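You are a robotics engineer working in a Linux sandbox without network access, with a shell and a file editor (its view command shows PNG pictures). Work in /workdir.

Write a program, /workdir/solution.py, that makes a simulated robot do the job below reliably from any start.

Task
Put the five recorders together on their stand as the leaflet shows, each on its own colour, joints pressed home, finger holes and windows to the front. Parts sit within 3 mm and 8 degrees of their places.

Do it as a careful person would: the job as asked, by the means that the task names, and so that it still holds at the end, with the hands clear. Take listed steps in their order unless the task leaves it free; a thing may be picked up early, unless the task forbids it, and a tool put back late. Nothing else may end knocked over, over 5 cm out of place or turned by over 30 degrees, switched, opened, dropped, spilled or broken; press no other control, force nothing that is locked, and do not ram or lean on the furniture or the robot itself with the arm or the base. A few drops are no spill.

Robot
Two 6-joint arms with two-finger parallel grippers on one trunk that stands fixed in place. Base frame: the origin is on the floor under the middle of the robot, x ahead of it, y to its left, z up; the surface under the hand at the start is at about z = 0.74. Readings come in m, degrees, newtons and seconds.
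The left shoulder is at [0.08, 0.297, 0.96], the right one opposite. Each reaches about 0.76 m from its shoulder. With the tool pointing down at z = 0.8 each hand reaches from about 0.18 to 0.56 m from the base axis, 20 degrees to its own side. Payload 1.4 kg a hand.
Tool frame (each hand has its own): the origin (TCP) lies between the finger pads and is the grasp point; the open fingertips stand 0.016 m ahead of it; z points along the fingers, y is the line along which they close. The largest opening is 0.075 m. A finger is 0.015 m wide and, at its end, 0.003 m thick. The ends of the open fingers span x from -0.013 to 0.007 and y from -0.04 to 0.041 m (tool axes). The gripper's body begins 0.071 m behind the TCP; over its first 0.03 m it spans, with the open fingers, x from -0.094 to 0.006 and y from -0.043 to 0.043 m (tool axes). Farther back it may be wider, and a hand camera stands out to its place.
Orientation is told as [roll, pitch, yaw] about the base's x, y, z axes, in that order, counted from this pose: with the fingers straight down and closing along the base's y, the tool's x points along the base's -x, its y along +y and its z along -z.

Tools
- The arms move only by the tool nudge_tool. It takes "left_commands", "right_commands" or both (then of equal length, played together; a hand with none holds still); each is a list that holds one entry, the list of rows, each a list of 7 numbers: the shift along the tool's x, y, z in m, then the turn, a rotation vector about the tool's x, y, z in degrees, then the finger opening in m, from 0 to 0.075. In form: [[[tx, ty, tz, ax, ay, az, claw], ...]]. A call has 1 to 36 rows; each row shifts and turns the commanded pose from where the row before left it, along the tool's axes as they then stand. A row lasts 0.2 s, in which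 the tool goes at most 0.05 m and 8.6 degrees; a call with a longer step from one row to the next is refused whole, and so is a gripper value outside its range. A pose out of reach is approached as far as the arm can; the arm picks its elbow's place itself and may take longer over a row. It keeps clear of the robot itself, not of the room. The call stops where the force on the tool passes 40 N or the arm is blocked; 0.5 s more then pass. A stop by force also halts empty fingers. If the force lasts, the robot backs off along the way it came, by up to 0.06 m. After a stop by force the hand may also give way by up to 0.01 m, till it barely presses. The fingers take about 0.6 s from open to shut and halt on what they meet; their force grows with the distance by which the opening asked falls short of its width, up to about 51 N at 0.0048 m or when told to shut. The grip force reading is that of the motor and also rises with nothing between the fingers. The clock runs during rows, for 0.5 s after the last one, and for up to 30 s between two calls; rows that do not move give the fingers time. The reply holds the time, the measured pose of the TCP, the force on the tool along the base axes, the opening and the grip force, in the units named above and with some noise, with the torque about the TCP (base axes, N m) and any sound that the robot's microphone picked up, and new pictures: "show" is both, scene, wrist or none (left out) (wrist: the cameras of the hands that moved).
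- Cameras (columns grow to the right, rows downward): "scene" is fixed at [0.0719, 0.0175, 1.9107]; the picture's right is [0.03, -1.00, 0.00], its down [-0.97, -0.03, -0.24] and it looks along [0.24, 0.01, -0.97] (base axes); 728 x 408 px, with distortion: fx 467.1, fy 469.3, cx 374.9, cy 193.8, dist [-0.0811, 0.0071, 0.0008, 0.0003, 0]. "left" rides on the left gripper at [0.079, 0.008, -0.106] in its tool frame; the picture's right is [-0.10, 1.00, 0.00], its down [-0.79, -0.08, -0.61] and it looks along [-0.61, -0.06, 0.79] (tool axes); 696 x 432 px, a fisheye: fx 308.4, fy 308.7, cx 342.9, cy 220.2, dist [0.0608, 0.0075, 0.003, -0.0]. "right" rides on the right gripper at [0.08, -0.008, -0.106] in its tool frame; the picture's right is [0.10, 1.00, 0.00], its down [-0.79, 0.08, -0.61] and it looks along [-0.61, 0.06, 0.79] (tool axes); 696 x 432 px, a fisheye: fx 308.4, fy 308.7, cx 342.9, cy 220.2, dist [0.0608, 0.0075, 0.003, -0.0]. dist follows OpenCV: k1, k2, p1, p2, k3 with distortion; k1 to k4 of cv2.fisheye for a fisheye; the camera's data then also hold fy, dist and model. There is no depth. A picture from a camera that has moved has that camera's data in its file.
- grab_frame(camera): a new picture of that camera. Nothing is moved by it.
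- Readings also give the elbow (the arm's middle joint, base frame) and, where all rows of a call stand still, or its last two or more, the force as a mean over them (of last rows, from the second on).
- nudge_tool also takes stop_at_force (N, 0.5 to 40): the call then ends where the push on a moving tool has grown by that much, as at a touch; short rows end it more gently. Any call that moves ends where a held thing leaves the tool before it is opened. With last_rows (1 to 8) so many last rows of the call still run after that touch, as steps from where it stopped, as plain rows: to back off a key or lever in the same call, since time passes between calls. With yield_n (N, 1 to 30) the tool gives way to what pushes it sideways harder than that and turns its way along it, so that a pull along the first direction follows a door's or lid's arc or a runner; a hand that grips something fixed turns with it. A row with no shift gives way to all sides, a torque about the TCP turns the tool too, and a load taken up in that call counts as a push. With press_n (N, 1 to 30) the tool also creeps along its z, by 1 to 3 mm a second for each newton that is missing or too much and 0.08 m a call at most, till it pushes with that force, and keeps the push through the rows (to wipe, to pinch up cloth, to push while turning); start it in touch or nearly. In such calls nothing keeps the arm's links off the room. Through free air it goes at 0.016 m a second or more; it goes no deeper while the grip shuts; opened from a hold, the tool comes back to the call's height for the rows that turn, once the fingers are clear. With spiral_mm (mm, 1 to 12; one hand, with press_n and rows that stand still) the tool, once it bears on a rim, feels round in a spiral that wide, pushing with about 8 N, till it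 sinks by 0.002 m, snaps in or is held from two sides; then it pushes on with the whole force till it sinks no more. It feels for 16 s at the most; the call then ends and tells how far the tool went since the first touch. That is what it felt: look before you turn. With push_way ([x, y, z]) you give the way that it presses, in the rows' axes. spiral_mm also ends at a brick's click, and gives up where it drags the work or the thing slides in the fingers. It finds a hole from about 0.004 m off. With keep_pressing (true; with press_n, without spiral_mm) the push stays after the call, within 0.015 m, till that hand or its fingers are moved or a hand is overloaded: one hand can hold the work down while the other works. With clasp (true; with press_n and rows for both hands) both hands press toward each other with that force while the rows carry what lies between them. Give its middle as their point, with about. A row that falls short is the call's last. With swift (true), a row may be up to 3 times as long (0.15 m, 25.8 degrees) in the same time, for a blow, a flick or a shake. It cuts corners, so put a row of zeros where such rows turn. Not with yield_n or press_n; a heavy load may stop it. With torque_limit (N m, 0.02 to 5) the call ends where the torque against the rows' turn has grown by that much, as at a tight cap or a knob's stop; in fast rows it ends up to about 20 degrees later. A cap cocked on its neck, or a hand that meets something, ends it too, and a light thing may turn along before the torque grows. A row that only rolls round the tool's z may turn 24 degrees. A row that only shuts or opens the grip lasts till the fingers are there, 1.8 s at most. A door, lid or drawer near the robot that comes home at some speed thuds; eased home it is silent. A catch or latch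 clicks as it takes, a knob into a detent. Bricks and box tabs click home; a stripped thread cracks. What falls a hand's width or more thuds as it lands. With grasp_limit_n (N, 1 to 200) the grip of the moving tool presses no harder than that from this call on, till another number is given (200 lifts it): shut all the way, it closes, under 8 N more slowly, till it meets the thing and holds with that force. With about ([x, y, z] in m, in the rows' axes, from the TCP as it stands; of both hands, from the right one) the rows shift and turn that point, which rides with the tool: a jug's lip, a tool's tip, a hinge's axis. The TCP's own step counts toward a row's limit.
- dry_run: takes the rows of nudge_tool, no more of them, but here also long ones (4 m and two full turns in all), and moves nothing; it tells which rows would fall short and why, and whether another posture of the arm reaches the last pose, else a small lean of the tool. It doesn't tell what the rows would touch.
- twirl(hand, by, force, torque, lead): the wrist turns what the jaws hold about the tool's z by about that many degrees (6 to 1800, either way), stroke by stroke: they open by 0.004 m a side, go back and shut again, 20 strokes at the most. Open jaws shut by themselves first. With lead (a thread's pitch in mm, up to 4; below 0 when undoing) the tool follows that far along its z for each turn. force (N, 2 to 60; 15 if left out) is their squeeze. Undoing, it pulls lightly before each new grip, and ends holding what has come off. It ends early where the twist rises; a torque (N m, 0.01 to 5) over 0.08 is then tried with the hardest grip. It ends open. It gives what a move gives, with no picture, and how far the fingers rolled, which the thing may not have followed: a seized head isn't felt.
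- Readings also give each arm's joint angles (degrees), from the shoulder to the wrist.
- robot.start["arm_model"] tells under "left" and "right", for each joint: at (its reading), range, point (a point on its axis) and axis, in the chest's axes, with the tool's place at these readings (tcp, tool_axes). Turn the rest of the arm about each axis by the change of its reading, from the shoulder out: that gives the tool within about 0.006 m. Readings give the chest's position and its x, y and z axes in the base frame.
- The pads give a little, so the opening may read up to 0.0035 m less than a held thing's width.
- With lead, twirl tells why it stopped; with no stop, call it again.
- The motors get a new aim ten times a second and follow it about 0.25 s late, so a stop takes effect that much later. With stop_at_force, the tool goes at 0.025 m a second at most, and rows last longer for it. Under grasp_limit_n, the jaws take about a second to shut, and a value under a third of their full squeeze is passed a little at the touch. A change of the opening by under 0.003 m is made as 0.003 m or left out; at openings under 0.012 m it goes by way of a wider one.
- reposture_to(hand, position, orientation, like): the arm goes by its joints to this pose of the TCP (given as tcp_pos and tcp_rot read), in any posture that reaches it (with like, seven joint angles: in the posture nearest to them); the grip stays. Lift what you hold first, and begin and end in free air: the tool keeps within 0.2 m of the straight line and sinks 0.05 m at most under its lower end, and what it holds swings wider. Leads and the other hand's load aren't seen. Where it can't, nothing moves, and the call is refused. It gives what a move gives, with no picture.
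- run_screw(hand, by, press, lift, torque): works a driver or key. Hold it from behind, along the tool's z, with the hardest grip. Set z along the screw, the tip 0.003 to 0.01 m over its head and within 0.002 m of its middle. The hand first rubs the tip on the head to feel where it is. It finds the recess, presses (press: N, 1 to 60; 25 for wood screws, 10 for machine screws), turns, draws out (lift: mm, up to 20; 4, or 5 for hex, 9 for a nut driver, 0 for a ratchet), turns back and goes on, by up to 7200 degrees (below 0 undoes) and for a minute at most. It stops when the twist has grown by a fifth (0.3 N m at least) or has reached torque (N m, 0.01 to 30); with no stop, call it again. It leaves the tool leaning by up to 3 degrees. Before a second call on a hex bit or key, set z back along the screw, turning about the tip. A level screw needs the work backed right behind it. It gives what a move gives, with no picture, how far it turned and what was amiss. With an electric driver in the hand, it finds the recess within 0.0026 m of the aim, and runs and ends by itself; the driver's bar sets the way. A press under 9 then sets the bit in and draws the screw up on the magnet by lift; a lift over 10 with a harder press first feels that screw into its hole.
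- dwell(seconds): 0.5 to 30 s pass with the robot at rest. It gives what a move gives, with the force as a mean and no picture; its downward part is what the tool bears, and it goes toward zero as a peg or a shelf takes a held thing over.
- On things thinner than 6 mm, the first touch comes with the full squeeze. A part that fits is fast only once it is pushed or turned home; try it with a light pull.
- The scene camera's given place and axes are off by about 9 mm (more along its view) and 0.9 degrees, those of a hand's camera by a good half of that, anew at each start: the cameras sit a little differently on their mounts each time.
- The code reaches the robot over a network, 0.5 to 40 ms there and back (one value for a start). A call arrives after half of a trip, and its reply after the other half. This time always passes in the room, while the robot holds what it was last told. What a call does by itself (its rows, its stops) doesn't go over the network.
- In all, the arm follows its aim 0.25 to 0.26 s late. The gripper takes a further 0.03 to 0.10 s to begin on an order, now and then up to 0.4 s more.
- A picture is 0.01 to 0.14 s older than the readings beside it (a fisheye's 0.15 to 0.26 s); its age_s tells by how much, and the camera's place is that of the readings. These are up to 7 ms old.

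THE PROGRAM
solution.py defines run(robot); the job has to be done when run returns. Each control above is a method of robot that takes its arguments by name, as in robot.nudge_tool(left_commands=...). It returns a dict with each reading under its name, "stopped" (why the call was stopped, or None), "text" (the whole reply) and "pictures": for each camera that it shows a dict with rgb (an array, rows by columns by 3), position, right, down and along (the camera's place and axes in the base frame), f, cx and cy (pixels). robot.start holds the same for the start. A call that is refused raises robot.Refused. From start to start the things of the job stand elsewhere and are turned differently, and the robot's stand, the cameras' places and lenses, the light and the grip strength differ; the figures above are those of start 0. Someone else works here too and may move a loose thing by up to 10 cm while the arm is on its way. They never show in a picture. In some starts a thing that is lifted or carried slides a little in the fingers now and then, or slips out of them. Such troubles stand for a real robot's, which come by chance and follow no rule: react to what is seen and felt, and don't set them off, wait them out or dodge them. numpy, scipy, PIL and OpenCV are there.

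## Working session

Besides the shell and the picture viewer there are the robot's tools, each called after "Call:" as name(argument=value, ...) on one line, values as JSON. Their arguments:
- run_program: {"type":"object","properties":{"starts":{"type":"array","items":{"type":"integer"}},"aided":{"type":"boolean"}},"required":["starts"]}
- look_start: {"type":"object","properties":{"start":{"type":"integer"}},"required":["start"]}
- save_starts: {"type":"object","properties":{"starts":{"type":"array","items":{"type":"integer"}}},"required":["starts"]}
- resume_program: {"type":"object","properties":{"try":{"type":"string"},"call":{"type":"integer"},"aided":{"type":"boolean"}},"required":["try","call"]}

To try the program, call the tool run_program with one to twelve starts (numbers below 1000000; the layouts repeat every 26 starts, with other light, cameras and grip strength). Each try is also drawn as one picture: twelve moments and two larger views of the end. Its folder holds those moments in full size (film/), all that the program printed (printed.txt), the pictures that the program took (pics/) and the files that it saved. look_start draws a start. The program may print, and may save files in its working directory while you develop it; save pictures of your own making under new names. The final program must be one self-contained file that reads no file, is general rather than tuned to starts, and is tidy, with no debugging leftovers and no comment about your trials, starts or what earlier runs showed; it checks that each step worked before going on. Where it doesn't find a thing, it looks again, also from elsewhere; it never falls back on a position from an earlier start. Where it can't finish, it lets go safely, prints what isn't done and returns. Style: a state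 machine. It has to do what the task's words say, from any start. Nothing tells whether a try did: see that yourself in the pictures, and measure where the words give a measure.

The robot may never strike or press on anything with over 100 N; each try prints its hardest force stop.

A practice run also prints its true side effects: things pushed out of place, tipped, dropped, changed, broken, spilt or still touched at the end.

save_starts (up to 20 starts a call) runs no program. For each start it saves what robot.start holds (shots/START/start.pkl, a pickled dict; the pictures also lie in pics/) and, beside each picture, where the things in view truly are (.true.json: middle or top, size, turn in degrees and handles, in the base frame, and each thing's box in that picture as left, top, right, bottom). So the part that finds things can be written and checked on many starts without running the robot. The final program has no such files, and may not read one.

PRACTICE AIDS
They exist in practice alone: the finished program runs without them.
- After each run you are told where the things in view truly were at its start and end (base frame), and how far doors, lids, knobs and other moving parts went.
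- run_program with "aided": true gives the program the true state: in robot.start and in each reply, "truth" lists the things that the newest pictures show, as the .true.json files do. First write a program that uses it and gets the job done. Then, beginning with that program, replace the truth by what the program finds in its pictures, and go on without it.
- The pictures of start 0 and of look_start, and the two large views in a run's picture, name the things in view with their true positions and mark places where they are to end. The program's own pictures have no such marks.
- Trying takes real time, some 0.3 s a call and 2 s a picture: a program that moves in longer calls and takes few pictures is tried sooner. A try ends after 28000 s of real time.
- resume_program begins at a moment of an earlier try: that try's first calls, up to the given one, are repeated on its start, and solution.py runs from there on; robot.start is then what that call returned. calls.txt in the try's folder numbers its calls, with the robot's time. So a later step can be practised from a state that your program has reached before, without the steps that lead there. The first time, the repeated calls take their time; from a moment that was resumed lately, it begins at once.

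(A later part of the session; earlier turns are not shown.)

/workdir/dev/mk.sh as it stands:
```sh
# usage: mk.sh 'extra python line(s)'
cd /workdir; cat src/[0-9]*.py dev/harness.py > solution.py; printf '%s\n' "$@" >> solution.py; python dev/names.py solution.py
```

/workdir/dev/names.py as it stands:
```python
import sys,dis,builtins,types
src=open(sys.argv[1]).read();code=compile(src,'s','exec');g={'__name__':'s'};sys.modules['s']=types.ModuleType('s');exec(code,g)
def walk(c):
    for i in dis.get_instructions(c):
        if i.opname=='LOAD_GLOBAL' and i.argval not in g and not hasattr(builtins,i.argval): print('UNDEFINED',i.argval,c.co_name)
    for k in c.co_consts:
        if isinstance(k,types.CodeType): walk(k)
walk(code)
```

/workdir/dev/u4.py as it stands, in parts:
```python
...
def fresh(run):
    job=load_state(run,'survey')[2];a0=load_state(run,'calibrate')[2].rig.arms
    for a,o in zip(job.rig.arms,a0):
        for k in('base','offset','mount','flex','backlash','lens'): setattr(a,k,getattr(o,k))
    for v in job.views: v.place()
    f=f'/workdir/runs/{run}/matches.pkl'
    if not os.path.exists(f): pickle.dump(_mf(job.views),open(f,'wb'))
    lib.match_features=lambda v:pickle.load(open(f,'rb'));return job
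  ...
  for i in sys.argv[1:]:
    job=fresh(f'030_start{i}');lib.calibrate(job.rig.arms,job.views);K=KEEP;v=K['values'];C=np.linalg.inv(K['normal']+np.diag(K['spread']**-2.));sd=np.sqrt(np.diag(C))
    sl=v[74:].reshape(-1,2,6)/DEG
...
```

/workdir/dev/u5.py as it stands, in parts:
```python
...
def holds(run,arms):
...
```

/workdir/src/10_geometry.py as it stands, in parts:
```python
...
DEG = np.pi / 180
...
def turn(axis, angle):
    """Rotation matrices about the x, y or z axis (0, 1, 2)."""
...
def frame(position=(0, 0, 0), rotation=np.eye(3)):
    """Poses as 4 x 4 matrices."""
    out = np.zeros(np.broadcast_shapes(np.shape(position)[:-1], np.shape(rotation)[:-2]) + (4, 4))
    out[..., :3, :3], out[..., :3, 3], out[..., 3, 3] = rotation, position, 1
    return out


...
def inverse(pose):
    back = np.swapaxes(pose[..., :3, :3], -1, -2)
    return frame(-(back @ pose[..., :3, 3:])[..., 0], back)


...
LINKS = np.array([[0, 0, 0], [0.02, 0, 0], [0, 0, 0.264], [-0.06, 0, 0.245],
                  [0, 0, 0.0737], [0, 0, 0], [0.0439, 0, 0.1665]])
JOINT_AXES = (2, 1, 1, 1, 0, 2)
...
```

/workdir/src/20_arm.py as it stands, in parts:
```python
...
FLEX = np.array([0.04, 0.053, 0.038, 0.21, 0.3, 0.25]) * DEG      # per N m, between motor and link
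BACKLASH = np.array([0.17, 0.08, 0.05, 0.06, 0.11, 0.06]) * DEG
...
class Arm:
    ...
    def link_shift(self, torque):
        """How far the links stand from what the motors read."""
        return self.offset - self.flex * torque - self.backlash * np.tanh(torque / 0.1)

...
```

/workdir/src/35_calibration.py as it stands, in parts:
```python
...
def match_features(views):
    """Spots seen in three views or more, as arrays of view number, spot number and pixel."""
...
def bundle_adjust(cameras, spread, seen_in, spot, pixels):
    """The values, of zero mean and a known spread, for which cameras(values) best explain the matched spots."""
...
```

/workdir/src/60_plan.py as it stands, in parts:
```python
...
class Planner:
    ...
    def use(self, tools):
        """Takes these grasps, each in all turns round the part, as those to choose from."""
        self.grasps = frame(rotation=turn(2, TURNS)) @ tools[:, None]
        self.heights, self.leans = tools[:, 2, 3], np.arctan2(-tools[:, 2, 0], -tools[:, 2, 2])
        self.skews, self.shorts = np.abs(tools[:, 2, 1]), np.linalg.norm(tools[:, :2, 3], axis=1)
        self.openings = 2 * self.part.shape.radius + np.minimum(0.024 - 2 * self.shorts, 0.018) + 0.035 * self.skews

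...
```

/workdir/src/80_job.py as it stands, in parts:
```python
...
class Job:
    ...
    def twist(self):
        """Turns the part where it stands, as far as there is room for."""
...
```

```bash
cd /workdir/dev && cat u2.py lib.py | head -60; cat l1.sh; python u4.py 16 27 2>&1 | tail -20; python u5.py 16 2>&1 | tail -40
```

```text
from vis import *
def kabsch(A,B):
    a,b=A.mean(0),B.mean(0);R=Rotation.align_vectors(B-b,A-a)[0].as_matrix();s=((B-b)*((A-a)@R.T)).sum()/((A-a)**2).sum()
    return s,np.linalg.norm(s*(A-a)@R.T+b-B,axis=1),R
def judge(job,i):
    T=truth(i%26);ps=[p for p in job.scene.pieces if p.place is not None];tp=[true_part(T[f'{p.colour} recorder {p.kind}']) for p in ps]
    s,e,R=kabsch(np.array([t.point(.5) for t in tp]),np.array([p.point(.5) for p in ps]))
    spin=[f"{np.degrees(np.arccos(np.clip(p.pose[:3,0]@R@t.pose[:3,0],-1,1))):.0f}{'' if p.faced else '?'}" for p,t in zip(ps,tp) if p.kind=='head']
    return f"scale {s:.4f} res {np.median(e)*1e3:.1f}/{e.max()*1e3:.1f} missing {[str(p) for p in job.missing]} headspin {' '.join(spin)}"
if __name__=='__main__':
  for d in sorted(glob.glob(f'/workdir/runs/{sys.argv[1]}_start*')):
    i=int(d.split('start')[1]);job=load_state(os.path.basename(d),'select')[2]
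    print(i,judge(job,i),'pts',len(job.points),'mount',*[mm(a.mount[:3,3]-[.0795,.008*a.sign,-.106]).round() for a in job.rig.arms],'base',mm(job.rig.arms[0].base[:3,3]-job.rig.arms[1].base[:3,3]).round())
import glob,pickle,sys,time,os
for f in sorted(glob.glob('/workdir/src/[0-9]*.py')): exec(compile(open(f).read(),f,'exec'))
from mont import mont
from lay import truth
np.set_printoptions(suppress=True,linewidth=220,precision=2)
def start(i): return pickle.load(open(f'/workdir/shots/{i}/start.pkl','rb'))
TOURS={int(d.split('start')[-1]):d for d in sorted(glob.glob('/workdir/runs/01[45]_start*'))}
def tour(i):
    V,st=pickle.load(open(TOURS[i]+'/tour.pkl','rb'));arms=[Arm(k,st) for k in('left','right')];views=[]
    for rgb,side,states in V:
        v=View.__new__(View);v.rgb=rgb;v.arm=arms[side=='right'];v.states=dict(zip(arms,states));v.place();views.append(v)
    return arms,views
def caltour(i):
    arms,views=tour(i);d=pickle.load(open(TOURS[i]+'/cal.pkl','rb'))
    for a,x in zip(arms,d[0]): a.__dict__.update(x)
    for v,p in zip(views,d[1]): v.place(p)
    return arms,views,d[2]
exec(compile(open('/workdir/dev/harness.py').read(),'harness','exec'))
def sub(f,a,b):
    s=open(f).read();assert s.count(a)==1,(f,a,s.count(a));open(f,'w').write(s.replace(a,b))
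# one-line compact log: l1.sh RUN from to [exclude-regex]
awk -v a=$2 -v b=$3 '$1>=a && $1<=b' /workdir/runs/$1/log.txt | grep -v -E "SELECT|FORESEE| PLAN|trim|push|${4:-xxxx}" | sed -E 's/(\]) \[(body|foot|seat) \[[^]]*\] [^]]*\]$/\1/; s/\[(head|body|foot) \[ *[-0-9]+ +[-0-9]+ +[-0-9]+\] /[/g; s/([A-Z]) (red|cream|brown|blue|green) (head|body|foot)/\1/; s/\[ +/[/g; s/\. / /g; s/ +\]/]/g' | tr -s ' ' | awk '{n=$1; if(n==p) $1=""; p=n; printf "%s;",$0}'; echo
16 miss 0.21 obs/view L [144   4  86  99 123 216 344  12 263 176 323 184 214 117] slip rms [0.053, 0.037]
   off [ 0.5 -0.  -2.   7.7 -0.1 -1.5] sd [0.74, 0.1, 0.2, 0.17, 0.03, 0.55] base [ 0.2 -1.1 -4.3] mount [ 4.7  3.6 -3.4] [1.3 0.6 0.5] [-0.2 -0.2 -0.4]
   off [ 0.2  0.4 -0.2  4.2 -1.3 -2.1] sd [0.74, 0.1, 0.18, 0.17, 0.03, 0.55] base [-0.2  1.1  4.3] mount [0.8 0.5 6.3] [1.2 0.7 0.5] [-0.6 -0.1 -0.3]
27 miss 0.24 obs/view L [  5  13  12  14  10  78 219   0 260 161 202 153 101  14] slip rms [0.023, 0.018]
   off [-0.2  0.   0.  -1.7  1.5 -5.3] sd [0.74, 0.12, 0.21, 0.2, 0.04, 0.55] base [-0.3  2.1 -0.6] mount [-1.9 -3.5 -1.5] [1.3 0.8 0.6] [-0.3  0.7  0.1]
   off [-0.9  0.2  0.2  0.1 -0.6  0.6] sd [0.74, 0.09, 0.18, 0.16, 0.03, 0.55] base [ 0.3 -2.1  0.6] mount [ 0.3 -2.4  8.4] [1.2 0.6 0.5] [ 0.1 -0.2 -0.1]
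[[  73.   60.   34.   49.   19.  -20.  -22.  -23.  -29.  -74.  -33.  -62.  -14.   48.]
 [   0.   10.   39.   43.   22.   27.   33.    7.    1.  -33.   12.  -40.  -46.    4.]
 [ 107.   88.   45.   47.   80.   65.   46.   93.   98.  130.   94.  132.  129.   95.]
 [  53.   74.   60.   77.   64.   77.   77.   70.   76.   65.   45.   52.   71.   74.]
 [  47.   19.   39.   49.   49.   17.  -20.  -29.   -8.  -48.  -44.  -20.   17.    7.]
 [  84.   98.   72.   73.  104.   69.  -48. -101.  -68.  -76.  -52.   -5.   53.   18.]]
[[  3   1  13   4   0  -2   8  -2  -2  -8   0   3 -12  -6]
 [  3   0   8  -4   3  -7  -9  -2   6  -2   1   2   4  -3]
 [  3  -1   4  -2   2   0   3  -2  -3   2  -5  -1  -1   1]
 [  3  -2   1   3  -1   3  13  -2  -6   3  -6  -3  -6   1]
 [ -4   0 -10  15  -4  -6  -6  -1  -7  11   0   2  13  -3]
 [ -6   0   0 -10   2   6 -16   3   6  -1   5  -3   6   7]]
16 0 base 3.4 off 2.4[-0.2  3.6 -1.5  0.6 -1.1  0.4] gain 2.3[-0.4  0.6  0.1  1.2  0.  -2.1] flex 2.2[ 0.   0.2  0.  -0.7  1.4 -0.7] offflex 1.9[-0.2  2.  -0.8  0.6 -0.6  0.1][ 0.1  0.1 -0.  -0.7  0.8 -0.7]
[[-46  44  88  42  31  90 -33  26 101  20   9  19]
 [ 26  18 134   8  44  70 -51  48  64  18   8   7]
 [ -6  71  48  67  16 -39 -24  32 126 -43 -49 -24]
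 [ -4  55  70  48  30  90 -34  22  79  42   2   5]
 [-59  56  78  63  -8  33 -12  40 102  15 -64 -67]
 [ 16  41  90  32  39  73 -40  26  58  50   2   2]
 [-65  57  69  49   0 -17 -62  46  85  42   0  30]
 [ 10  33 133  15  34 -80 -31  16 137 -13 -44 -44]]
16 1 base 1.1 off 0.9 gain 1.0 flex 1.0 offflex 0.9
```

```bash
cd /workdir/dev && cat > u6.py <<'E'
from u4 import *
def chain2(q,E):
    T=np.eye(4)
    for j,ax in enumerate(JOINT_AXES): T=T@frame(LINKS[j])@E[j]@frame(rotation=turn(ax,q[...,j]))
    return T@frame(LINKS[6])
def cal(job,opt):
    arms,views=job.rig.arms,job.views
    side=np.array([arms.index(v.arm) for v in views]);R,TQ=(np.array([v.states[v.arm][k] for v in views]) for k in(0,1))
    given=[(a.base,a.offset,a.mount,a.flex,a.backlash,a.lens) for a in arms];e=1e-7
    sp=np.r_[[.004]*3,[.01]*3,[opt.get('off',.04)]*6,[.006]*3,[.01]*3,opt.get('flex',.3)*FLEX,opt.get('back',.4)*BACKLASH,[4.]*4,.01,.002,.001,
      np.tile([opt.get('link',e)]*3+[opt.get('tilt',e)]*3,5),[opt.get('sin',e)]*12,[opt.get('sin2',e)]*12];n=len(sp);use=sp>2*e;m=use.sum();out={}
    def cameras(values):
        poses,slips=np.zeros((len(views),4,4)),values[2*m:].reshape(-1,6)
        for k,(arm,(base,offset,mount,flex,backlash,lens)) in enumerate(zip(arms,given)):
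            x=np.zeros(n);x[use]=values[k*m:][:m];own=np.split(x,[6,12,18,24,30,37,67,73,79,85])
            arm.base,arm.offset,arm.mount=base@twist(own[0]),offset+own[1],mount@twist(own[2]);arm.flex,arm.backlash,arm.lens=flex+own[3],backlash+own[4],lens+own[5]
            E=[np.eye(4),*twist(own[6].reshape(5,6))]
            f=lambda R,TQ,s=0,arm=arm,own=own,E=E:arm.base@chain2(R+arm.link_shift(TQ)+s+own[7]*np.sin(R)+own[8]*np.cos(R)+own[9]*np.sin(2*R)+own[10]*np.cos(2*R),E)
            poses[side==k]=f(R[side==k],TQ[side==k],slips[side==k])@arm.mount;out[k]=(f,own)
        return poses,np.array([a.lens for a in arms])[side]
    S=np.r_[sp[use],sp[use],[opt.get('slip',.03)*DEG]*R.size]
    v,pts,miss=lib.bundle_adjust(cameras,S,*lib.match_features(views));cameras(v);K=KEEP
    cost=(6.25*.36*np.log1p((K['miss']/.6)**2)).sum()+((v/S)**2).sum();ld=np.linalg.slogdet(S[:,None]*K['normal']*S+np.eye(len(S)))[1]
    return cost+ld,v[2*m:].reshape(-1,2,6).std(0).mean(1)/DEG,out
if __name__=='__main__':
  for i in sys.argv[1:]:
    o=[]
    for name,opt in dict(plain={},off=dict(off=.08),flex=dict(flex=1.5),back=dict(back=2),link=dict(link=.001),tilt=dict(tilt=.004),sin=dict(sin=.005),sin2=dict(sin2=.002)).items():
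        c,s,_=cal(fresh(f'030_start{i}'),opt)
        if name=='plain': c0=c
        o.append(f'{name} {c-c0:.0f} {s[0]:.3f}/{s[1]:.3f}')
    print(i,*o,sep=' | ',flush=True)
E
time python u6.py 16 8 10 27 28
```

```text
16 | plain 0 0.038/0.029 | off 3 0.038/0.029 | flex 5 0.038/0.028 | back 36 0.038/0.029 | link -30 0.036/0.026 | tilt -2 0.031/0.028 | sin -49 0.032/0.021 | sin2 -50 0.031/0.021
8 | plain 0 0.013/0.024 | off 14 0.013/0.024 | flex 9 0.011/0.022 | back 13 0.013/0.022 | link 9 0.013/0.023 | tilt 5 0.012/0.018 | sin 29 0.011/0.020 | sin2 14 0.011/0.019
10 | plain 0 0.015/0.031 | off 32 0.015/0.031 | flex 85 0.015/0.030 | back 20 0.015/0.030 | link 39 0.014/0.029 | tilt 43 0.013/0.024 | sin 57 0.013/0.026 | sin2 54 0.014/0.025
27 | plain 0 0.015/0.014 | off 20 0.015/0.014 | flex 56 0.015/0.014 | back 20 0.015/0.013 | link 11 0.014/0.014 | tilt 15 0.011/0.013 | sin 78 0.011/0.013 | sin2 72 0.012/0.013
28 | plain 0 0.019/0.019 | off 1 0.019/0.019 | flex 27 0.019/0.018 | back -51 0.018/0.019 | link -93 0.017/0.015 | tilt 74 0.015/0.014 | sin 191 0.014/0.012 | sin2 -15 0.015/0.012
real	0m57.829s
user	1m44.363s
sys	0m0.771s
```

```bash
cd /workdir/dev && sed -i "s/sp=np.r_\[\[.004\]\*3,\[.01\]\*3,/sp=np.r_[[opt.get('base',.004)]*3,[opt.get('brot',.01)]*3,/" u6.py && cat > u7.py <<'E'
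from u6 import *
from u5 import holds,least_squares
def val(out,H):
    D=[]
    for k in(0,1):
        q,tq,c=(np.array([[x[j] for x in h[2]] for h in H if h[0]==k]) for j in range(3));D.append((out[k][0](q,tq),np.concatenate([c,c[...,:1]*0+1],-1)))
    def res(p,k):
        x=(inverse(twist(p)@D[k][0])@D[k][1][...,None])[...,:3,0];return np.r_[x[:,0,1],(x[:,1]-x[:,0]).ravel()]/.001
    p=least_squares(lambda p:np.r_[res(p,0),res(p,1),p/.03],np.zeros(6)).x
    return [res(p,k) for k in(0,1)]
for i in sys.argv[1:]:
    o=[];H=holds(f'029_start{i}',fresh(f'030_start{i}').rig.arms)
    for name,opt in dict(plain={},tight=dict(base=.0005,brot=.001),link=dict(link=.002),tlink=dict(link=.002,base=.0005,brot=.001),sin=dict(sin=.01),tsin=dict(sin=.01,base=.0005,brot=.001),flex=dict(flex=2,base=.0005,brot=.001)).items():
        c,s,out=cal(fresh(f'030_start{i}'),opt);r=val(out,H)
        if name=='plain': c0=c;r0=r
        o.append(f'{name} {c-c0:.0f} {r[0].std():.1f}/{r[1].std():.1f}')
    print(i,*o,sep=' | ',flush=True)
    if i=='16': n=len(r0[0])//4;print(np.c_[r0[0][:n],r0[0][n:].reshape(-1,3)].round(1).tolist(),[h[1] for h in H if h[0]==0])
E
time python u7.py 16 8 10
```

```text
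16 | plain 0 4.5/2.3 | tight 98 3.9/1.8 | link -30 5.0/2.6 | tlink -33 4.9/2.6 | sin -28 4.8/2.4 | tsin 5 4.4/2.0 | flex 98 4.0/1.9
[[-5.5, -2.2, 8.6, 0.3], [-2.4, 2.0, 1.4, -2.0], [11.7, -6.1, -5.2, -5.7], [-6.6, -2.1, 9.8, 3.3], [1.4, -5.4, 1.2, -2.8], [0.3, -2.8, -0.8, -0.2], [6.1, 2.6, -4.4, -0.8], [3.8, -1.8, 1.3, 2.3]] ['red foot', 'blue foot', 'red head', 'red head', 'cream head', 'cream head', 'brown head', 'green head']
8 | plain 0 0.9/1.0 | tight 35 0.9/0.9 | link 21 0.9/1.0 | tlink 40 1.1/1.4 | sin 55 1.0/1.1 | tsin 83 1.1/1.1 | flex 50 1.0/0.9
10 | plain 0 1.2/1.0 | tight 54 1.3/1.5 | link 36 1.3/1.1 | tlink 23 2.0/2.5 | sin 91 1.4/1.2 | tsin 100 1.7/1.8 | flex 95 1.3/1.5
real	0m32.272s
user	0m57.174s
sys	0m0.806s
```

```bash
cd /workdir && rm -rf runs/*/pics runs/*/film; du -sh runs store; df -h /workdir | tail -1; sh dev/mk.sh "STOP=lambda job,s: SPY[0].n>1000"; ls STOP 2>/dev/null; for r in runs/029*; do tail -1 $r/printed.txt; done
```

```text
585M	runs
38M	store
/dev/vda        252G  2.2G   79G   3% /
calls 806 real 3207 wait 3021 cpu 114 MB 288
calls 690 real 2809 wait 2629 cpu 93 MB 242
calls 1257 real 6065 wait 5829 cpu 163 MB 401
calls 789 real 3295 wait 3108 cpu 101 MB 254
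calls 725 real 3112 wait 2929 cpu 92 MB 242
calls 384 real 1518 wait 1352 cpu 81 MB 304
calls 723 real 2893 wait 2716 cpu 90 MB 238
calls 705 real 2976 wait 2772 cpu 107 MB 250
```

Call:
run_program(starts=[16,7,12,13,18,21,22,24], aided=true)

```text
start 16: the program ran to its end; ended at 2393 s after 1017 calls; force stops 0; side effects: recorder brown middle is still touched; picture: runs/031_start16/film.png
truly, at the start (base frame, m): red recorder foot middle [0.35, -0.037, 0.765], turned -172.0 degrees; cream recorder foot middle [0.363, -0.652, 0.773], turned -174.0 degrees; brown recorder foot middle [0.581, -0.244, 0.773], turned -14.0 degrees; blue recorder foot middle [0.402, 0.358, 0.773], turned -79.0 degrees; green recorder foot middle [0.499, -0.607, 0.765], turned 40.0 degrees; red recorder body middle [0.377, -0.4, 0.817], turned -87.0 degrees; red recorder head middle [0.473, 0.171, 0.753], turned -143.0 degrees; cream recorder body middle [0.451, -0.379, 0.835], turned -124.0 degrees; cream recorder head middle [0.354, 0.096, 0.755], turned 105.0 degrees; brown recorder body middle [0.43, -0.507, 0.835], turned -79.0 degrees; brown recorder head middle [0.237, -0.071, 0.755], turned -47.0 degrees; blue recorder body middle [0.441, -0.443, 0.835], turned -109.0 degrees; blue recorder head middle [0.581, 0.009, 0.755], turned 56.0 degrees; green recorder body middle [0.366, -0.465, 0.817], turned -71.0 degrees; green recorder head middle [0.284, 0.253, 0.753], turned -66.0 degrees; drying board middle [0.406, -0.438, 0.762], turned -99.0 degrees
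truly, at the end (base frame, m): red recorder foot middle [0.45, 0.048, 0.789], turned -98.0 degrees; cream recorder foot middle [0.449, -0.027, 0.797], turned 169.0 degrees; brown recorder foot middle [0.45, -0.1, 0.797], turned -95.0 degrees; blue recorder foot middle [0.45, -0.174, 0.797], turned -90.0 degrees; green recorder foot middle [0.45, -0.248, 0.789], turned -92.0 degrees; red recorder body middle [0.556, -0.403, 0.75], turned -143.0 degrees; red recorder head middle [0.473, 0.171, 0.753], turned -143.0 degrees; cream recorder body middle [0.45, -0.027, 0.897], turned 135.0 degrees; cream recorder head middle [0.354, 0.096, 0.755], turned 105.0 degrees; brown recorder body middle [0.451, -0.101, 0.911], turned -99.0 degrees; brown recorder head middle [0.237, -0.071, 0.755], turned -47.0 degrees; blue recorder body middle [0.441, -0.443, 0.835], turned -109.0 degrees; blue recorder head middle [0.232, -0.646, 0.801], turned -163.0 degrees; green recorder body middle [0.366, -0.464, 0.817], turned -71.0 degrees; green recorder head middle [0.284, 0.253, 0.753], turned -66.0 degrees; recorder stand middle [0.45, -0.1, 0.773], turned -90.0 degrees
calls 1017 real 3132 wait 2973 cpu 87 MB 236

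start 7: the program ran to its end; ended at 1633 s after 732 calls; force stops 0; side effects: none; picture: runs/031_start7/film.png
truly, at the start (base frame, m): red recorder foot middle [0.564, 0.185, 0.765], turned -167.0 degrees; cream recorder foot middle [0.319, -0.384, 0.773], turned -87.0 degrees; brown recorder foot middle [0.413, -0.197, 0.773], turned -101.0 degrees; blue recorder foot middle [0.587, 0.269, 0.773], turned -102.0 degrees; green recorder foot middle [0.345, -0.092, 0.765], turned 153.0 degrees; red recorder body middle [0.576, -0.329, 0.817], turned -77.0 degrees; red recorder head middle [0.395, 0.144, 0.753], turned 138.0 degrees; cream recorder body middle [0.646, -0.297, 0.835], turned -114.0 degrees; cream recorder head middle [0.403, -0.002, 0.755], turned 95.0 degrees; brown recorder body middle [0.647, -0.427, 0.835], turned -69.0 degrees; brown recorder head middle [0.33, 0.441, 0.755], turned -55.0 degrees; blue recorder body middle [0.646, -0.362, 0.835], turned -99.0 degrees; blue recorder head middle [0.489, 0.419, 0.755], turned -79.0 degrees; green recorder body middle [0.577, -0.395, 0.817], turned -61.0 degrees; green recorder head middle [0.361, 0.246, 0.753], turned -27.0 degrees; drying board middle [0.611, -0.362, 0.762], turned -89.0 degrees
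truly, at the end (base frame, m): red recorder foot middle [0.5, 0.098, 0.789], turned -89.0 degrees; cream recorder foot middle [0.501, 0.024, 0.797], turned -89.0 degrees; brown recorder foot middle [0.5, -0.05, 0.797], turned -88.0 degrees; blue recorder foot middle [0.5, -0.124, 0.797], turned -88.0 degrees; green recorder foot middle [0.5, -0.198, 0.789], turned -90.0 degrees; red recorder body middle [0.5, 0.098, 0.866], turned -89.0 degrees; red recorder head middle [0.5, 0.098, 0.961], turned -90.0 degrees; cream recorder body middle [0.501, 0.024, 0.896], turned -89.0 degrees; cream recorder head middle [0.501, 0.024, 1.019], turned -91.0 degrees; brown recorder body middle [0.5, -0.05, 0.896], turned -87.0 degrees; brown recorder head middle [0.5, -0.05, 1.019], turned -87.0 degrees; blue recorder body middle [0.5, -0.124, 0.896], turned -87.0 degrees; blue recorder head middle [0.5, -0.124, 1.019], turned -87.0 degrees; green recorder body middle [0.5, -0.198, 0.866], turned -88.0 degrees; green recorder head middle [0.5, -0.198, 0.96], turned -88.0 degrees
calls 732 real 2227 wait 2081 cpu 71 MB 253

start 12: the program ran to its end; ended at 1533 s after 653 calls; force stops 0; side effects: none; picture: runs/031_start12/film.png
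truly, at the start (base frame, m): red recorder foot middle [0.306, 0.131, 0.765], turned 122.0 degrees; cream recorder foot middle [0.421, -0.461, 0.773], turned 12.0 degrees; brown recorder foot middle [0.302, -0.068, 0.773], turned 160.0 degrees; blue recorder foot middle [0.525, 0.313, 0.773], turned 59.0 degrees; green recorder foot middle [0.374, -0.293, 0.765], turned -143.0 degrees; red recorder body middle [0.472, -0.239, 0.817], turned -82.0 degrees; red recorder head middle [0.43, 0.312, 0.753], turned -8.0 degrees; cream recorder body middle [0.544, -0.212, 0.835], turned -119.0 degrees; cream recorder head middle [0.583, 0.419, 0.755], turned -68.0 degrees; brown recorder body middle [0.536, -0.341, 0.835], turned -74.0 degrees; brown recorder head middle [0.281, 0.031, 0.755], turned 117.0 degrees; blue recorder body middle [0.54, -0.276, 0.835], turned -104.0 degrees; blue recorder head middle [0.538, 0.146, 0.755], turned 52.0 degrees; green recorder body middle [0.468, -0.305, 0.817], turned -66.0 degrees; green recorder head middle [0.363, 0.479, 0.753], turned 67.0 degrees; drying board middle [0.505, -0.274, 0.762], turned -94.0 degrees
truly, at the end (base frame, m): red recorder foot middle [0.399, 0.198, 0.789], turned -90.0 degrees; cream recorder foot middle [0.4, 0.124, 0.797], turned -89.0 degrees; brown recorder foot middle [0.4, 0.051, 0.797], turned -90.0 degrees; blue recorder foot middle [0.399, -0.024, 0.797], turned -90.0 degrees; green recorder foot middle [0.4, -0.098, 0.789], turned -93.0 degrees; red recorder body middle [0.399, 0.198, 0.866], turned -91.0 degrees; red recorder head middle [0.399, 0.198, 0.96], turned -89.0 degrees; cream recorder body middle [0.4, 0.124, 0.896], turned -90.0 degrees; cream recorder head middle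 [0.4, 0.124, 1.019], turned -90.0 degrees; brown recorder body middle [0.4, 0.051, 0.896], turned -92.0 degrees; brown recorder head middle [0.4, 0.051, 1.019], turned -94.0 degrees; blue recorder body middle [0.399, -0.024, 0.896], turned -91.0 degrees; blue recorder head middle [0.399, -0.024, 1.019], turned -89.0 degrees; green recorder body middle [0.4, -0.098, 0.866], turned -91.0 degrees; green recorder head middle [0.4, -0.098, 0.96], turned -92.0 degrees
calls 653 real 2016 wait 1857 cpu 79 MB 256

start 13: the program ran to its end; ended at 1554 s after 666 calls; force stops 0; side effects: none; picture: runs/031_start13/film.png
truly, at the start (base frame, m): red recorder foot middle [0.247, 0.442, 0.765], turned -104.0 degrees; cream recorder foot middle [0.267, 0.032, 0.773], turned 114.0 degrees; brown recorder foot middle [0.284, -0.102, 0.773], turned -99.0 degrees; blue recorder foot middle [0.625, 0.541, 0.773], turned 27.0 degrees; green recorder foot middle [0.434, -0.382, 0.765], turned 96.0 degrees; red recorder body middle [0.453, -0.213, 0.817], turned -68.0 degrees; red recorder head middle [0.319, 0.162, 0.753], turned -89.0 degrees; cream recorder body middle [0.517, -0.17, 0.835], turned -105.0 degrees; cream recorder head middle [0.436, 0.419, 0.755], turned -163.0 degrees; brown recorder body middle [0.539, -0.298, 0.835], turned -60.0 degrees; brown recorder head middle [0.272, 0.333, 0.755], turned -49.0 degrees; blue recorder body middle [0.528, -0.234, 0.835], turned -90.0 degrees; blue recorder head middle [0.409, 0.336, 0.755], turned -152.0 degrees; green recorder body middle [0.465, -0.278, 0.817], turned -52.0 degrees; green recorder head middle [0.489, 0.345, 0.753], turned 30.0 degrees; drying board middle [0.493, -0.24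, 0.762], turned -80.0 degrees
truly, at the end (base frame, m): red recorder foot middle [0.45, 0.248, 0.789], turned -89.0 degrees; cream recorder foot middle [0.45, 0.174, 0.797], turned -88.0 degrees; brown recorder foot middle [0.45, 0.1, 0.797], turned -87.0 degrees; blue recorder foot middle [0.45, 0.025, 0.797], turned -90.0 degrees; green recorder foot middle [0.45, -0.048, 0.789], turned -87.0 degrees; red recorder body middle [0.45, 0.248, 0.866], turned -90.0 degrees; red recorder head middle [0.45, 0.248, 0.961], turned -91.0 degrees; cream recorder body middle [0.45, 0.174, 0.896], turned -90.0 degrees; cream recorder head middle [0.45, 0.174, 1.019], turned -88.0 degrees; brown recorder body middle [0.45, 0.1, 0.896], turned -88.0 degrees; brown recorder head middle [0.45, 0.1, 1.019], turned -86.0 degrees; blue recorder body middle [0.45, 0.025, 0.896], turned -91.0 degrees; blue recorder head middle [0.45, 0.025, 1.019], turned -89.0 degrees; green recorder body middle [0.45, -0.048, 0.866], turned -89.0 degrees; green recorder head middle [0.45, -0.049, 0.961], turned -89.0 degrees
calls 666 real 2109 wait 1951 cpu 76 MB 255

start 18: the program ran to its end; ended at 1598 s after 697 calls; force stops 0; side effects: none; picture: runs/031_start18/film.png
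truly, at the start (base frame, m): red recorder foot middle [0.505, 0.188, 0.765], turned 180.0 degrees; cream recorder foot middle [0.236, -0.351, 0.773], turned -151.0 degrees; brown recorder foot middle [0.295, -0.432, 0.773], turned -162.0 degrees; blue recorder foot middle [0.553, 0.263, 0.773], turned -121.0 degrees; green recorder foot middle [0.245, -0.197, 0.765], turned -15.0 degrees; red recorder body middle [0.459, -0.386, 0.817], turned -89.0 degrees; red recorder head middle [0.294, 0.039, 0.753], turned -62.0 degrees; cream recorder body middle [0.534, -0.368, 0.835], turned -126.0 degrees; cream recorder head middle [0.395, 0.335, 0.755], turned -88.0 degrees; brown recorder body middle [0.509, -0.496, 0.835], turned -81.0 degrees; brown recorder head middle [0.287, 0.221, 0.755], turned 131.0 degrees; blue recorder body middle [0.522, -0.432, 0.835], turned -111.0 degrees; blue recorder head middle [0.656, 0.389, 0.755], turned -21.0 degrees; green recorder body middle [0.447, -0.451, 0.817], turned -73.0 degrees; green recorder head middle [0.218, 0.098, 0.753], turned -33.0 degrees; drying board middle [0.487, -0.425, 0.762], turned -101.0 degrees
truly, at the end (base frame, m): red recorder foot middle [0.449, 0.098, 0.789], turned -89.0 degrees; cream recorder foot middle [0.45, 0.023, 0.797], turned -89.0 degrees; brown recorder foot middle [0.45, -0.05, 0.797], turned -85.0 degrees; blue recorder foot middle [0.451, -0.124, 0.797], turned -90.0 degrees; green recorder foot middle [0.45, -0.198, 0.789], turned -90.0 degrees; red recorder body middle [0.449, 0.098, 0.866], turned -92.0 degrees; red recorder head middle [0.449, 0.098, 0.961], turned -92.0 degrees; cream recorder body middle [0.45, 0.023, 0.896], turned -91.0 degrees; cream recorder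 head middle [0.45, 0.023, 1.019], turned -89.0 degrees; brown recorder body middle [0.45, -0.05, 0.896], turned -87.0 degrees; brown recorder head middle [0.45, -0.05, 1.019], turned -90.0 degrees; blue recorder body middle [0.451, -0.124, 0.896], turned -90.0 degrees; blue recorder head middle [0.451, -0.124, 1.019], turned -91.0 degrees; green recorder body middle [0.45, -0.198, 0.866], turned -90.0 degrees; green recorder head middle [0.451, -0.197, 0.961], turned -89.0 degrees; drying board middle [0.487, -0.424, 0.762], turned -101.0 degrees
calls 697 real 2166 wait 2013 cpu 75 MB 237

start 21: the program ran to its end; ended at 1848 s after 768 calls; force stops 0; side effects: none; picture: runs/031_start21/film.png
truly, at the start (base frame, m): red recorder foot middle [0.314, 0.543, 0.765], turned -163.0 degrees; cream recorder foot middle [0.194, 0.01, 0.773], turned -143.0 degrees; brown recorder foot middle [0.206, -0.361, 0.773], turned 174.0 degrees; blue recorder foot middle [0.348, 0.447, 0.773], turned -105.0 degrees; green recorder foot middle [0.287, -0.384, 0.765], turned -150.0 degrees; red recorder body middle [0.488, -0.263, 0.817], turned -64.0 degrees; red recorder head middle [0.279, 0.041, 0.753], turned 93.0 degrees; cream recorder body middle [0.548, -0.215, 0.835], turned -101.0 degrees; cream recorder head middle [0.229, 0.269, 0.755], turned -44.0 degrees; brown recorder body middle [0.58, -0.341, 0.835], turned -56.0 degrees; brown recorder head middle [0.537, 0.036, 0.755], turned 88.0 degrees; blue recorder body middle [0.564, -0.278, 0.835], turned -86.0 degrees; blue recorder head middle [0.5, 0.53, 0.755], turned 152.0 degrees; green recorder body middle [0.504, -0.327, 0.817], turned -48.0 degrees; green recorder head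 middle [0.365, 0.325, 0.753], turned 17.0 degrees; drying board middle [0.53, -0.286, 0.762], turned -76.0 degrees
truly, at the end (base frame, m): red recorder foot middle [0.4, 0.197, 0.789], turned -91.0 degrees; cream recorder foot middle [0.399, 0.124, 0.797], turned -90.0 degrees; brown recorder foot middle [0.206, -0.361, 0.773], turned 174.0 degrees; blue recorder foot middle [0.399, -0.024, 0.797], turned -89.0 degrees; green recorder foot middle [0.4, -0.098, 0.789], turned -90.0 degrees; red recorder body middle [0.4, 0.197, 0.866], turned -92.0 degrees; red recorder head middle [0.4, 0.198, 0.961], turned -90.0 degrees; cream recorder body middle [0.399, 0.124, 0.896], turned -90.0 degrees; cream recorder head middle [0.399, 0.124, 1.019], turned -89.0 degrees; brown recorder body middle [0.58, -0.341, 0.835], turned -56.0 degrees; brown recorder head middle [0.388, -0.38, 0.801], turned -126.0 degrees; blue recorder body middle [0.399, -0.024, 0.896], turned -89.0 degrees; blue recorder head middle [0.399, -0.024, 1.019], turned -91.0 degrees; green recorder body middle [0.4, -0.098, 0.866], turned -91.0 degrees; green recorder head middle [0.4, -0.098, 0.96], turned -90.0 degrees
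calls 768 real 1991 wait 1830 cpu 81 MB 250

start 22: the program ran to its end; ended at 1552 s after 683 calls; force stops 0; side effects: none; picture: runs/031_start22/film.png
truly, at the start (base frame, m): red recorder foot middle [0.472, 0.535, 0.765], turned -66.0 degrees; cream recorder foot middle [0.277, -0.003, 0.773], turned 47.0 degrees; brown recorder foot middle [0.565, -0.04, 0.773], turned 79.0 degrees; blue recorder foot middle [0.341, 0.446, 0.773], turned 167.0 degrees; green recorder foot middle [0.56, -0.469, 0.765], turned -6.0 degrees; red recorder body middle [0.495, -0.233, 0.817], turned -87.0 degrees; red recorder head middle [0.496, 0.302, 0.753], turned 56.0 degrees; cream recorder body middle [0.569, -0.213, 0.835], turned -124.0 degrees; cream recorder head middle [0.586, 0.271, 0.755], turned 106.0 degrees; brown recorder body middle [0.549, -0.341, 0.835], turned -79.0 degrees; brown recorder head middle [0.341, 0.14, 0.755], turned 116.0 degrees; blue recorder body middle [0.559, -0.277, 0.835], turned -109.0 degrees; blue recorder head middle [0.535, 0.407, 0.755], turned 145.0 degrees; green recorder body middle [0.485, -0.298, 0.817], turned -71.0 degrees; green recorder head middle [0.55, 0.054, 0.753], turned -105.0 degrees; drying board middle [0.524, -0.271, 0.762], turned -99.0 degrees
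truly, at the end (base frame, m): red recorder foot middle [0.45, 0.198, 0.789], turned -89.0 degrees; cream recorder foot middle [0.45, 0.124, 0.797], turned -90.0 degrees; brown recorder foot middle [0.451, 0.05, 0.797], turned -92.0 degrees; blue recorder foot middle [0.451, -0.024, 0.797], turned -90.0 degrees; green recorder foot middle [0.45, -0.098, 0.789], turned -90.0 degrees; red recorder body middle [0.45, 0.198, 0.866], turned -91.0 degrees; red recorder head middle [0.45, 0.198, 0.961], turned -91.0 degrees; cream recorder body middle [0.45, 0.124, 0.896], turned -90.0 degrees; cream recorder head middle [0.45, 0.124, 1.019], turned -90.0 degrees; brown recorder body middle [0.451, 0.05, 0.896], turned -93.0 degrees; brown recorder head middle [0.451, 0.05, 1.019], turned -91.0 degrees; blue recorder body middle [0.451, -0.024, 0.896], turned -90.0 degrees; blue recorder head middle [0.451, -0.024, 1.019], turned -88.0 degrees; green recorder body middle [0.45, -0.098, 0.866], turned -92.0 degrees; green recorder head middle [0.451, -0.098, 0.961], turned -93.0 degrees
calls 683 real 2070 wait 1920 cpu 72 MB 255

start 24: the program ran to its end; ended at 2677 s after 1001 calls; force stops 0; side effects: none; picture: runs/031_start24/film.png
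truly, at the start (base frame, m): red recorder foot middle [0.316, 0.19, 0.765], turned 114.0 degrees; cream recorder foot middle [0.423, -0.57, 0.773], turned -13.0 degrees; brown recorder foot middle [0.428, -0.412, 0.773], turned -154.0 degrees; blue recorder foot middle [0.587, 0.284, 0.773], turned -29.0 degrees; green recorder foot middle [0.409, -0.062, 0.765], turned -173.0 degrees; red recorder body middle [0.5, -0.324, 0.817], turned -76.0 degrees; red recorder head middle [0.385, 0.117, 0.753], turned 161.0 degrees; cream recorder body middle [0.569, -0.29, 0.835], turned -113.0 degrees; cream recorder head middle [0.468, 0.262, 0.755], turned -102.0 degrees; brown recorder body middle [0.573, -0.42, 0.835], turned -68.0 degrees; brown recorder head middle [0.584, 0.207, 0.755], turned -93.0 degrees; blue recorder body middle [0.571, -0.355, 0.835], turned -98.0 degrees; blue recorder head middle [0.428, 0.471, 0.755], turned 32.0 degrees; green recorder body middle [0.502, -0.39, 0.817], turned -60.0 degrees; green recorder head middle [0.322, -0.025, 0.753], turned -112.0 degrees; drying board middle [0.536, -0.356, 0.762], turned -88.0 degrees
truly, at the end (base frame, m): red recorder foot middle [0.499, 0.098, 0.789], turned -88.0 degrees; cream recorder foot middle [0.5, 0.024, 0.797], turned -84.0 degrees; brown recorder foot middle [0.499, -0.05, 0.797], turned -90.0 degrees; blue recorder foot middle [0.5, -0.124, 0.797], turned -90.0 degrees; green recorder foot middle [0.5, -0.198, 0.789], turned -89.0 degrees; red recorder body middle [0.499, 0.098, 0.866], turned -86.0 degrees; red recorder head middle [0.499, 0.098, 0.961], turned -90.0 degrees; cream recorder body middle [0.5, 0.024, 0.896], turned -88.0 degrees; cream recorder head middle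 [0.499, 0.024, 1.019], turned -92.0 degrees; brown recorder body middle [0.499, -0.05, 0.896], turned -91.0 degrees; brown recorder head middle [0.5, -0.05, 1.019], turned -89.0 degrees; blue recorder body middle [0.5, -0.124, 0.896], turned -90.0 degrees; blue recorder head middle [0.5, -0.125, 1.019], turned -90.0 degrees; green recorder body middle [0.5, -0.198, 0.866], turned -90.0 degrees; green recorder head middle [0.449, 0.262, 0.787], turned -135.0 degrees; recorder stand middle [0.5, -0.05, 0.773], turned -90.0 degrees
calls 1001 real 2854 wait 2675 cpu 102 MB 430
```

```bash
cd /workdir; rm -rf runs/031*/pics runs/031*/film; python dev/sm.py 031 21 24 | cut -c1-400
```

```text
== 031_start21 ['768', 'PRINT'] brh30 ref51 crf81 brf140 blf340 grf362 reb391 crb430 blb464 grb496 reh529 crh574 blh635 grh701
   87 grasp (cream foot): left hand out of reach, approached as far as the arm can: row 1 (row 1: the arm wo
   93 LOCATE crf
   110 lift (cream foot): it isn't seen in the fingers as it should be
   146 grasp (brown foot): left hand out of reach, approached as far as the arm can: row 1 (row 1: the arm w
   155 grasp (brown foot): left hand out of reach, approached as far as the arm can: row 1 (row 1: the arm w
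   165 grasp (brown foot): right hand out of reach, approached as far as the arm can: row 1 (row 1: the arm 
   174 LOCATE brf
   186 LOCATE brf
   198 LOCATE brf
   210 LOCATE brf
   222 LOCATE brf
   234 LOCATE brf
   246 LOCATE brf
   258 LOCATE brf
   270 LOCATE brf
   282 LOCATE brf
   294 LOCATE brf
   306 LOCATE brf
   318 LOCATE brf
   330 LOCATE brf
   768 Not done: the brown body is not in its place
   768 Not done: the brown head is not in its place
   end re -1,-2,0 | cr 0,0,1 | br X,X,X | bl 1,1,-1 | gr 0,-1,0
== 031_start24 ['1001', 'SELECT'] ref30 crh84 crf94 grh133 grf143 crf152 reh154 grh164 crf173 reh175 grh185 grf194 crf203 reh207 grf217 crf226 reh228 grh238 grf247 crf256 reh260 grf270 crf279 reh281 grh291 grf300 crf309 reh313 grf323 crf332 reh334 grh344 grf353 crf362 grf366 crf376 reh378 grh388 grf397 crf406 reh410 grf420 crf429 brf431 blf457 grf481 crh510 reb528 crb563 brb635 blb667 grb698 reh74
   53 insert (red foot): it doesn't slide on
   84 LOCATE crh
   116 align (cream foot): it isn't seen in the fingers as it should be
   133 LOCATE grh
   143 LOCATE grf
   154 LOCATE reh
   164 LOCATE grh
   175 LOCATE reh
   185 LOCATE grh
   194 LOCATE grf
   207 LOCATE reh
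   217 LOCATE grf
   228 LOCATE reh
   238 LOCATE grh
   247 LOCATE grf
   260 LOCATE reh
   270 LOCATE grf
   281 LOCATE reh
   291 LOCATE grh
   300 LOCATE grf
   313 LOCATE reh
   323 LOCATE grf
   end re 2,4,0 | cr 6,2,-2 | br 0,-1,1 | bl 0,0,0 | gr 1,0,X
```

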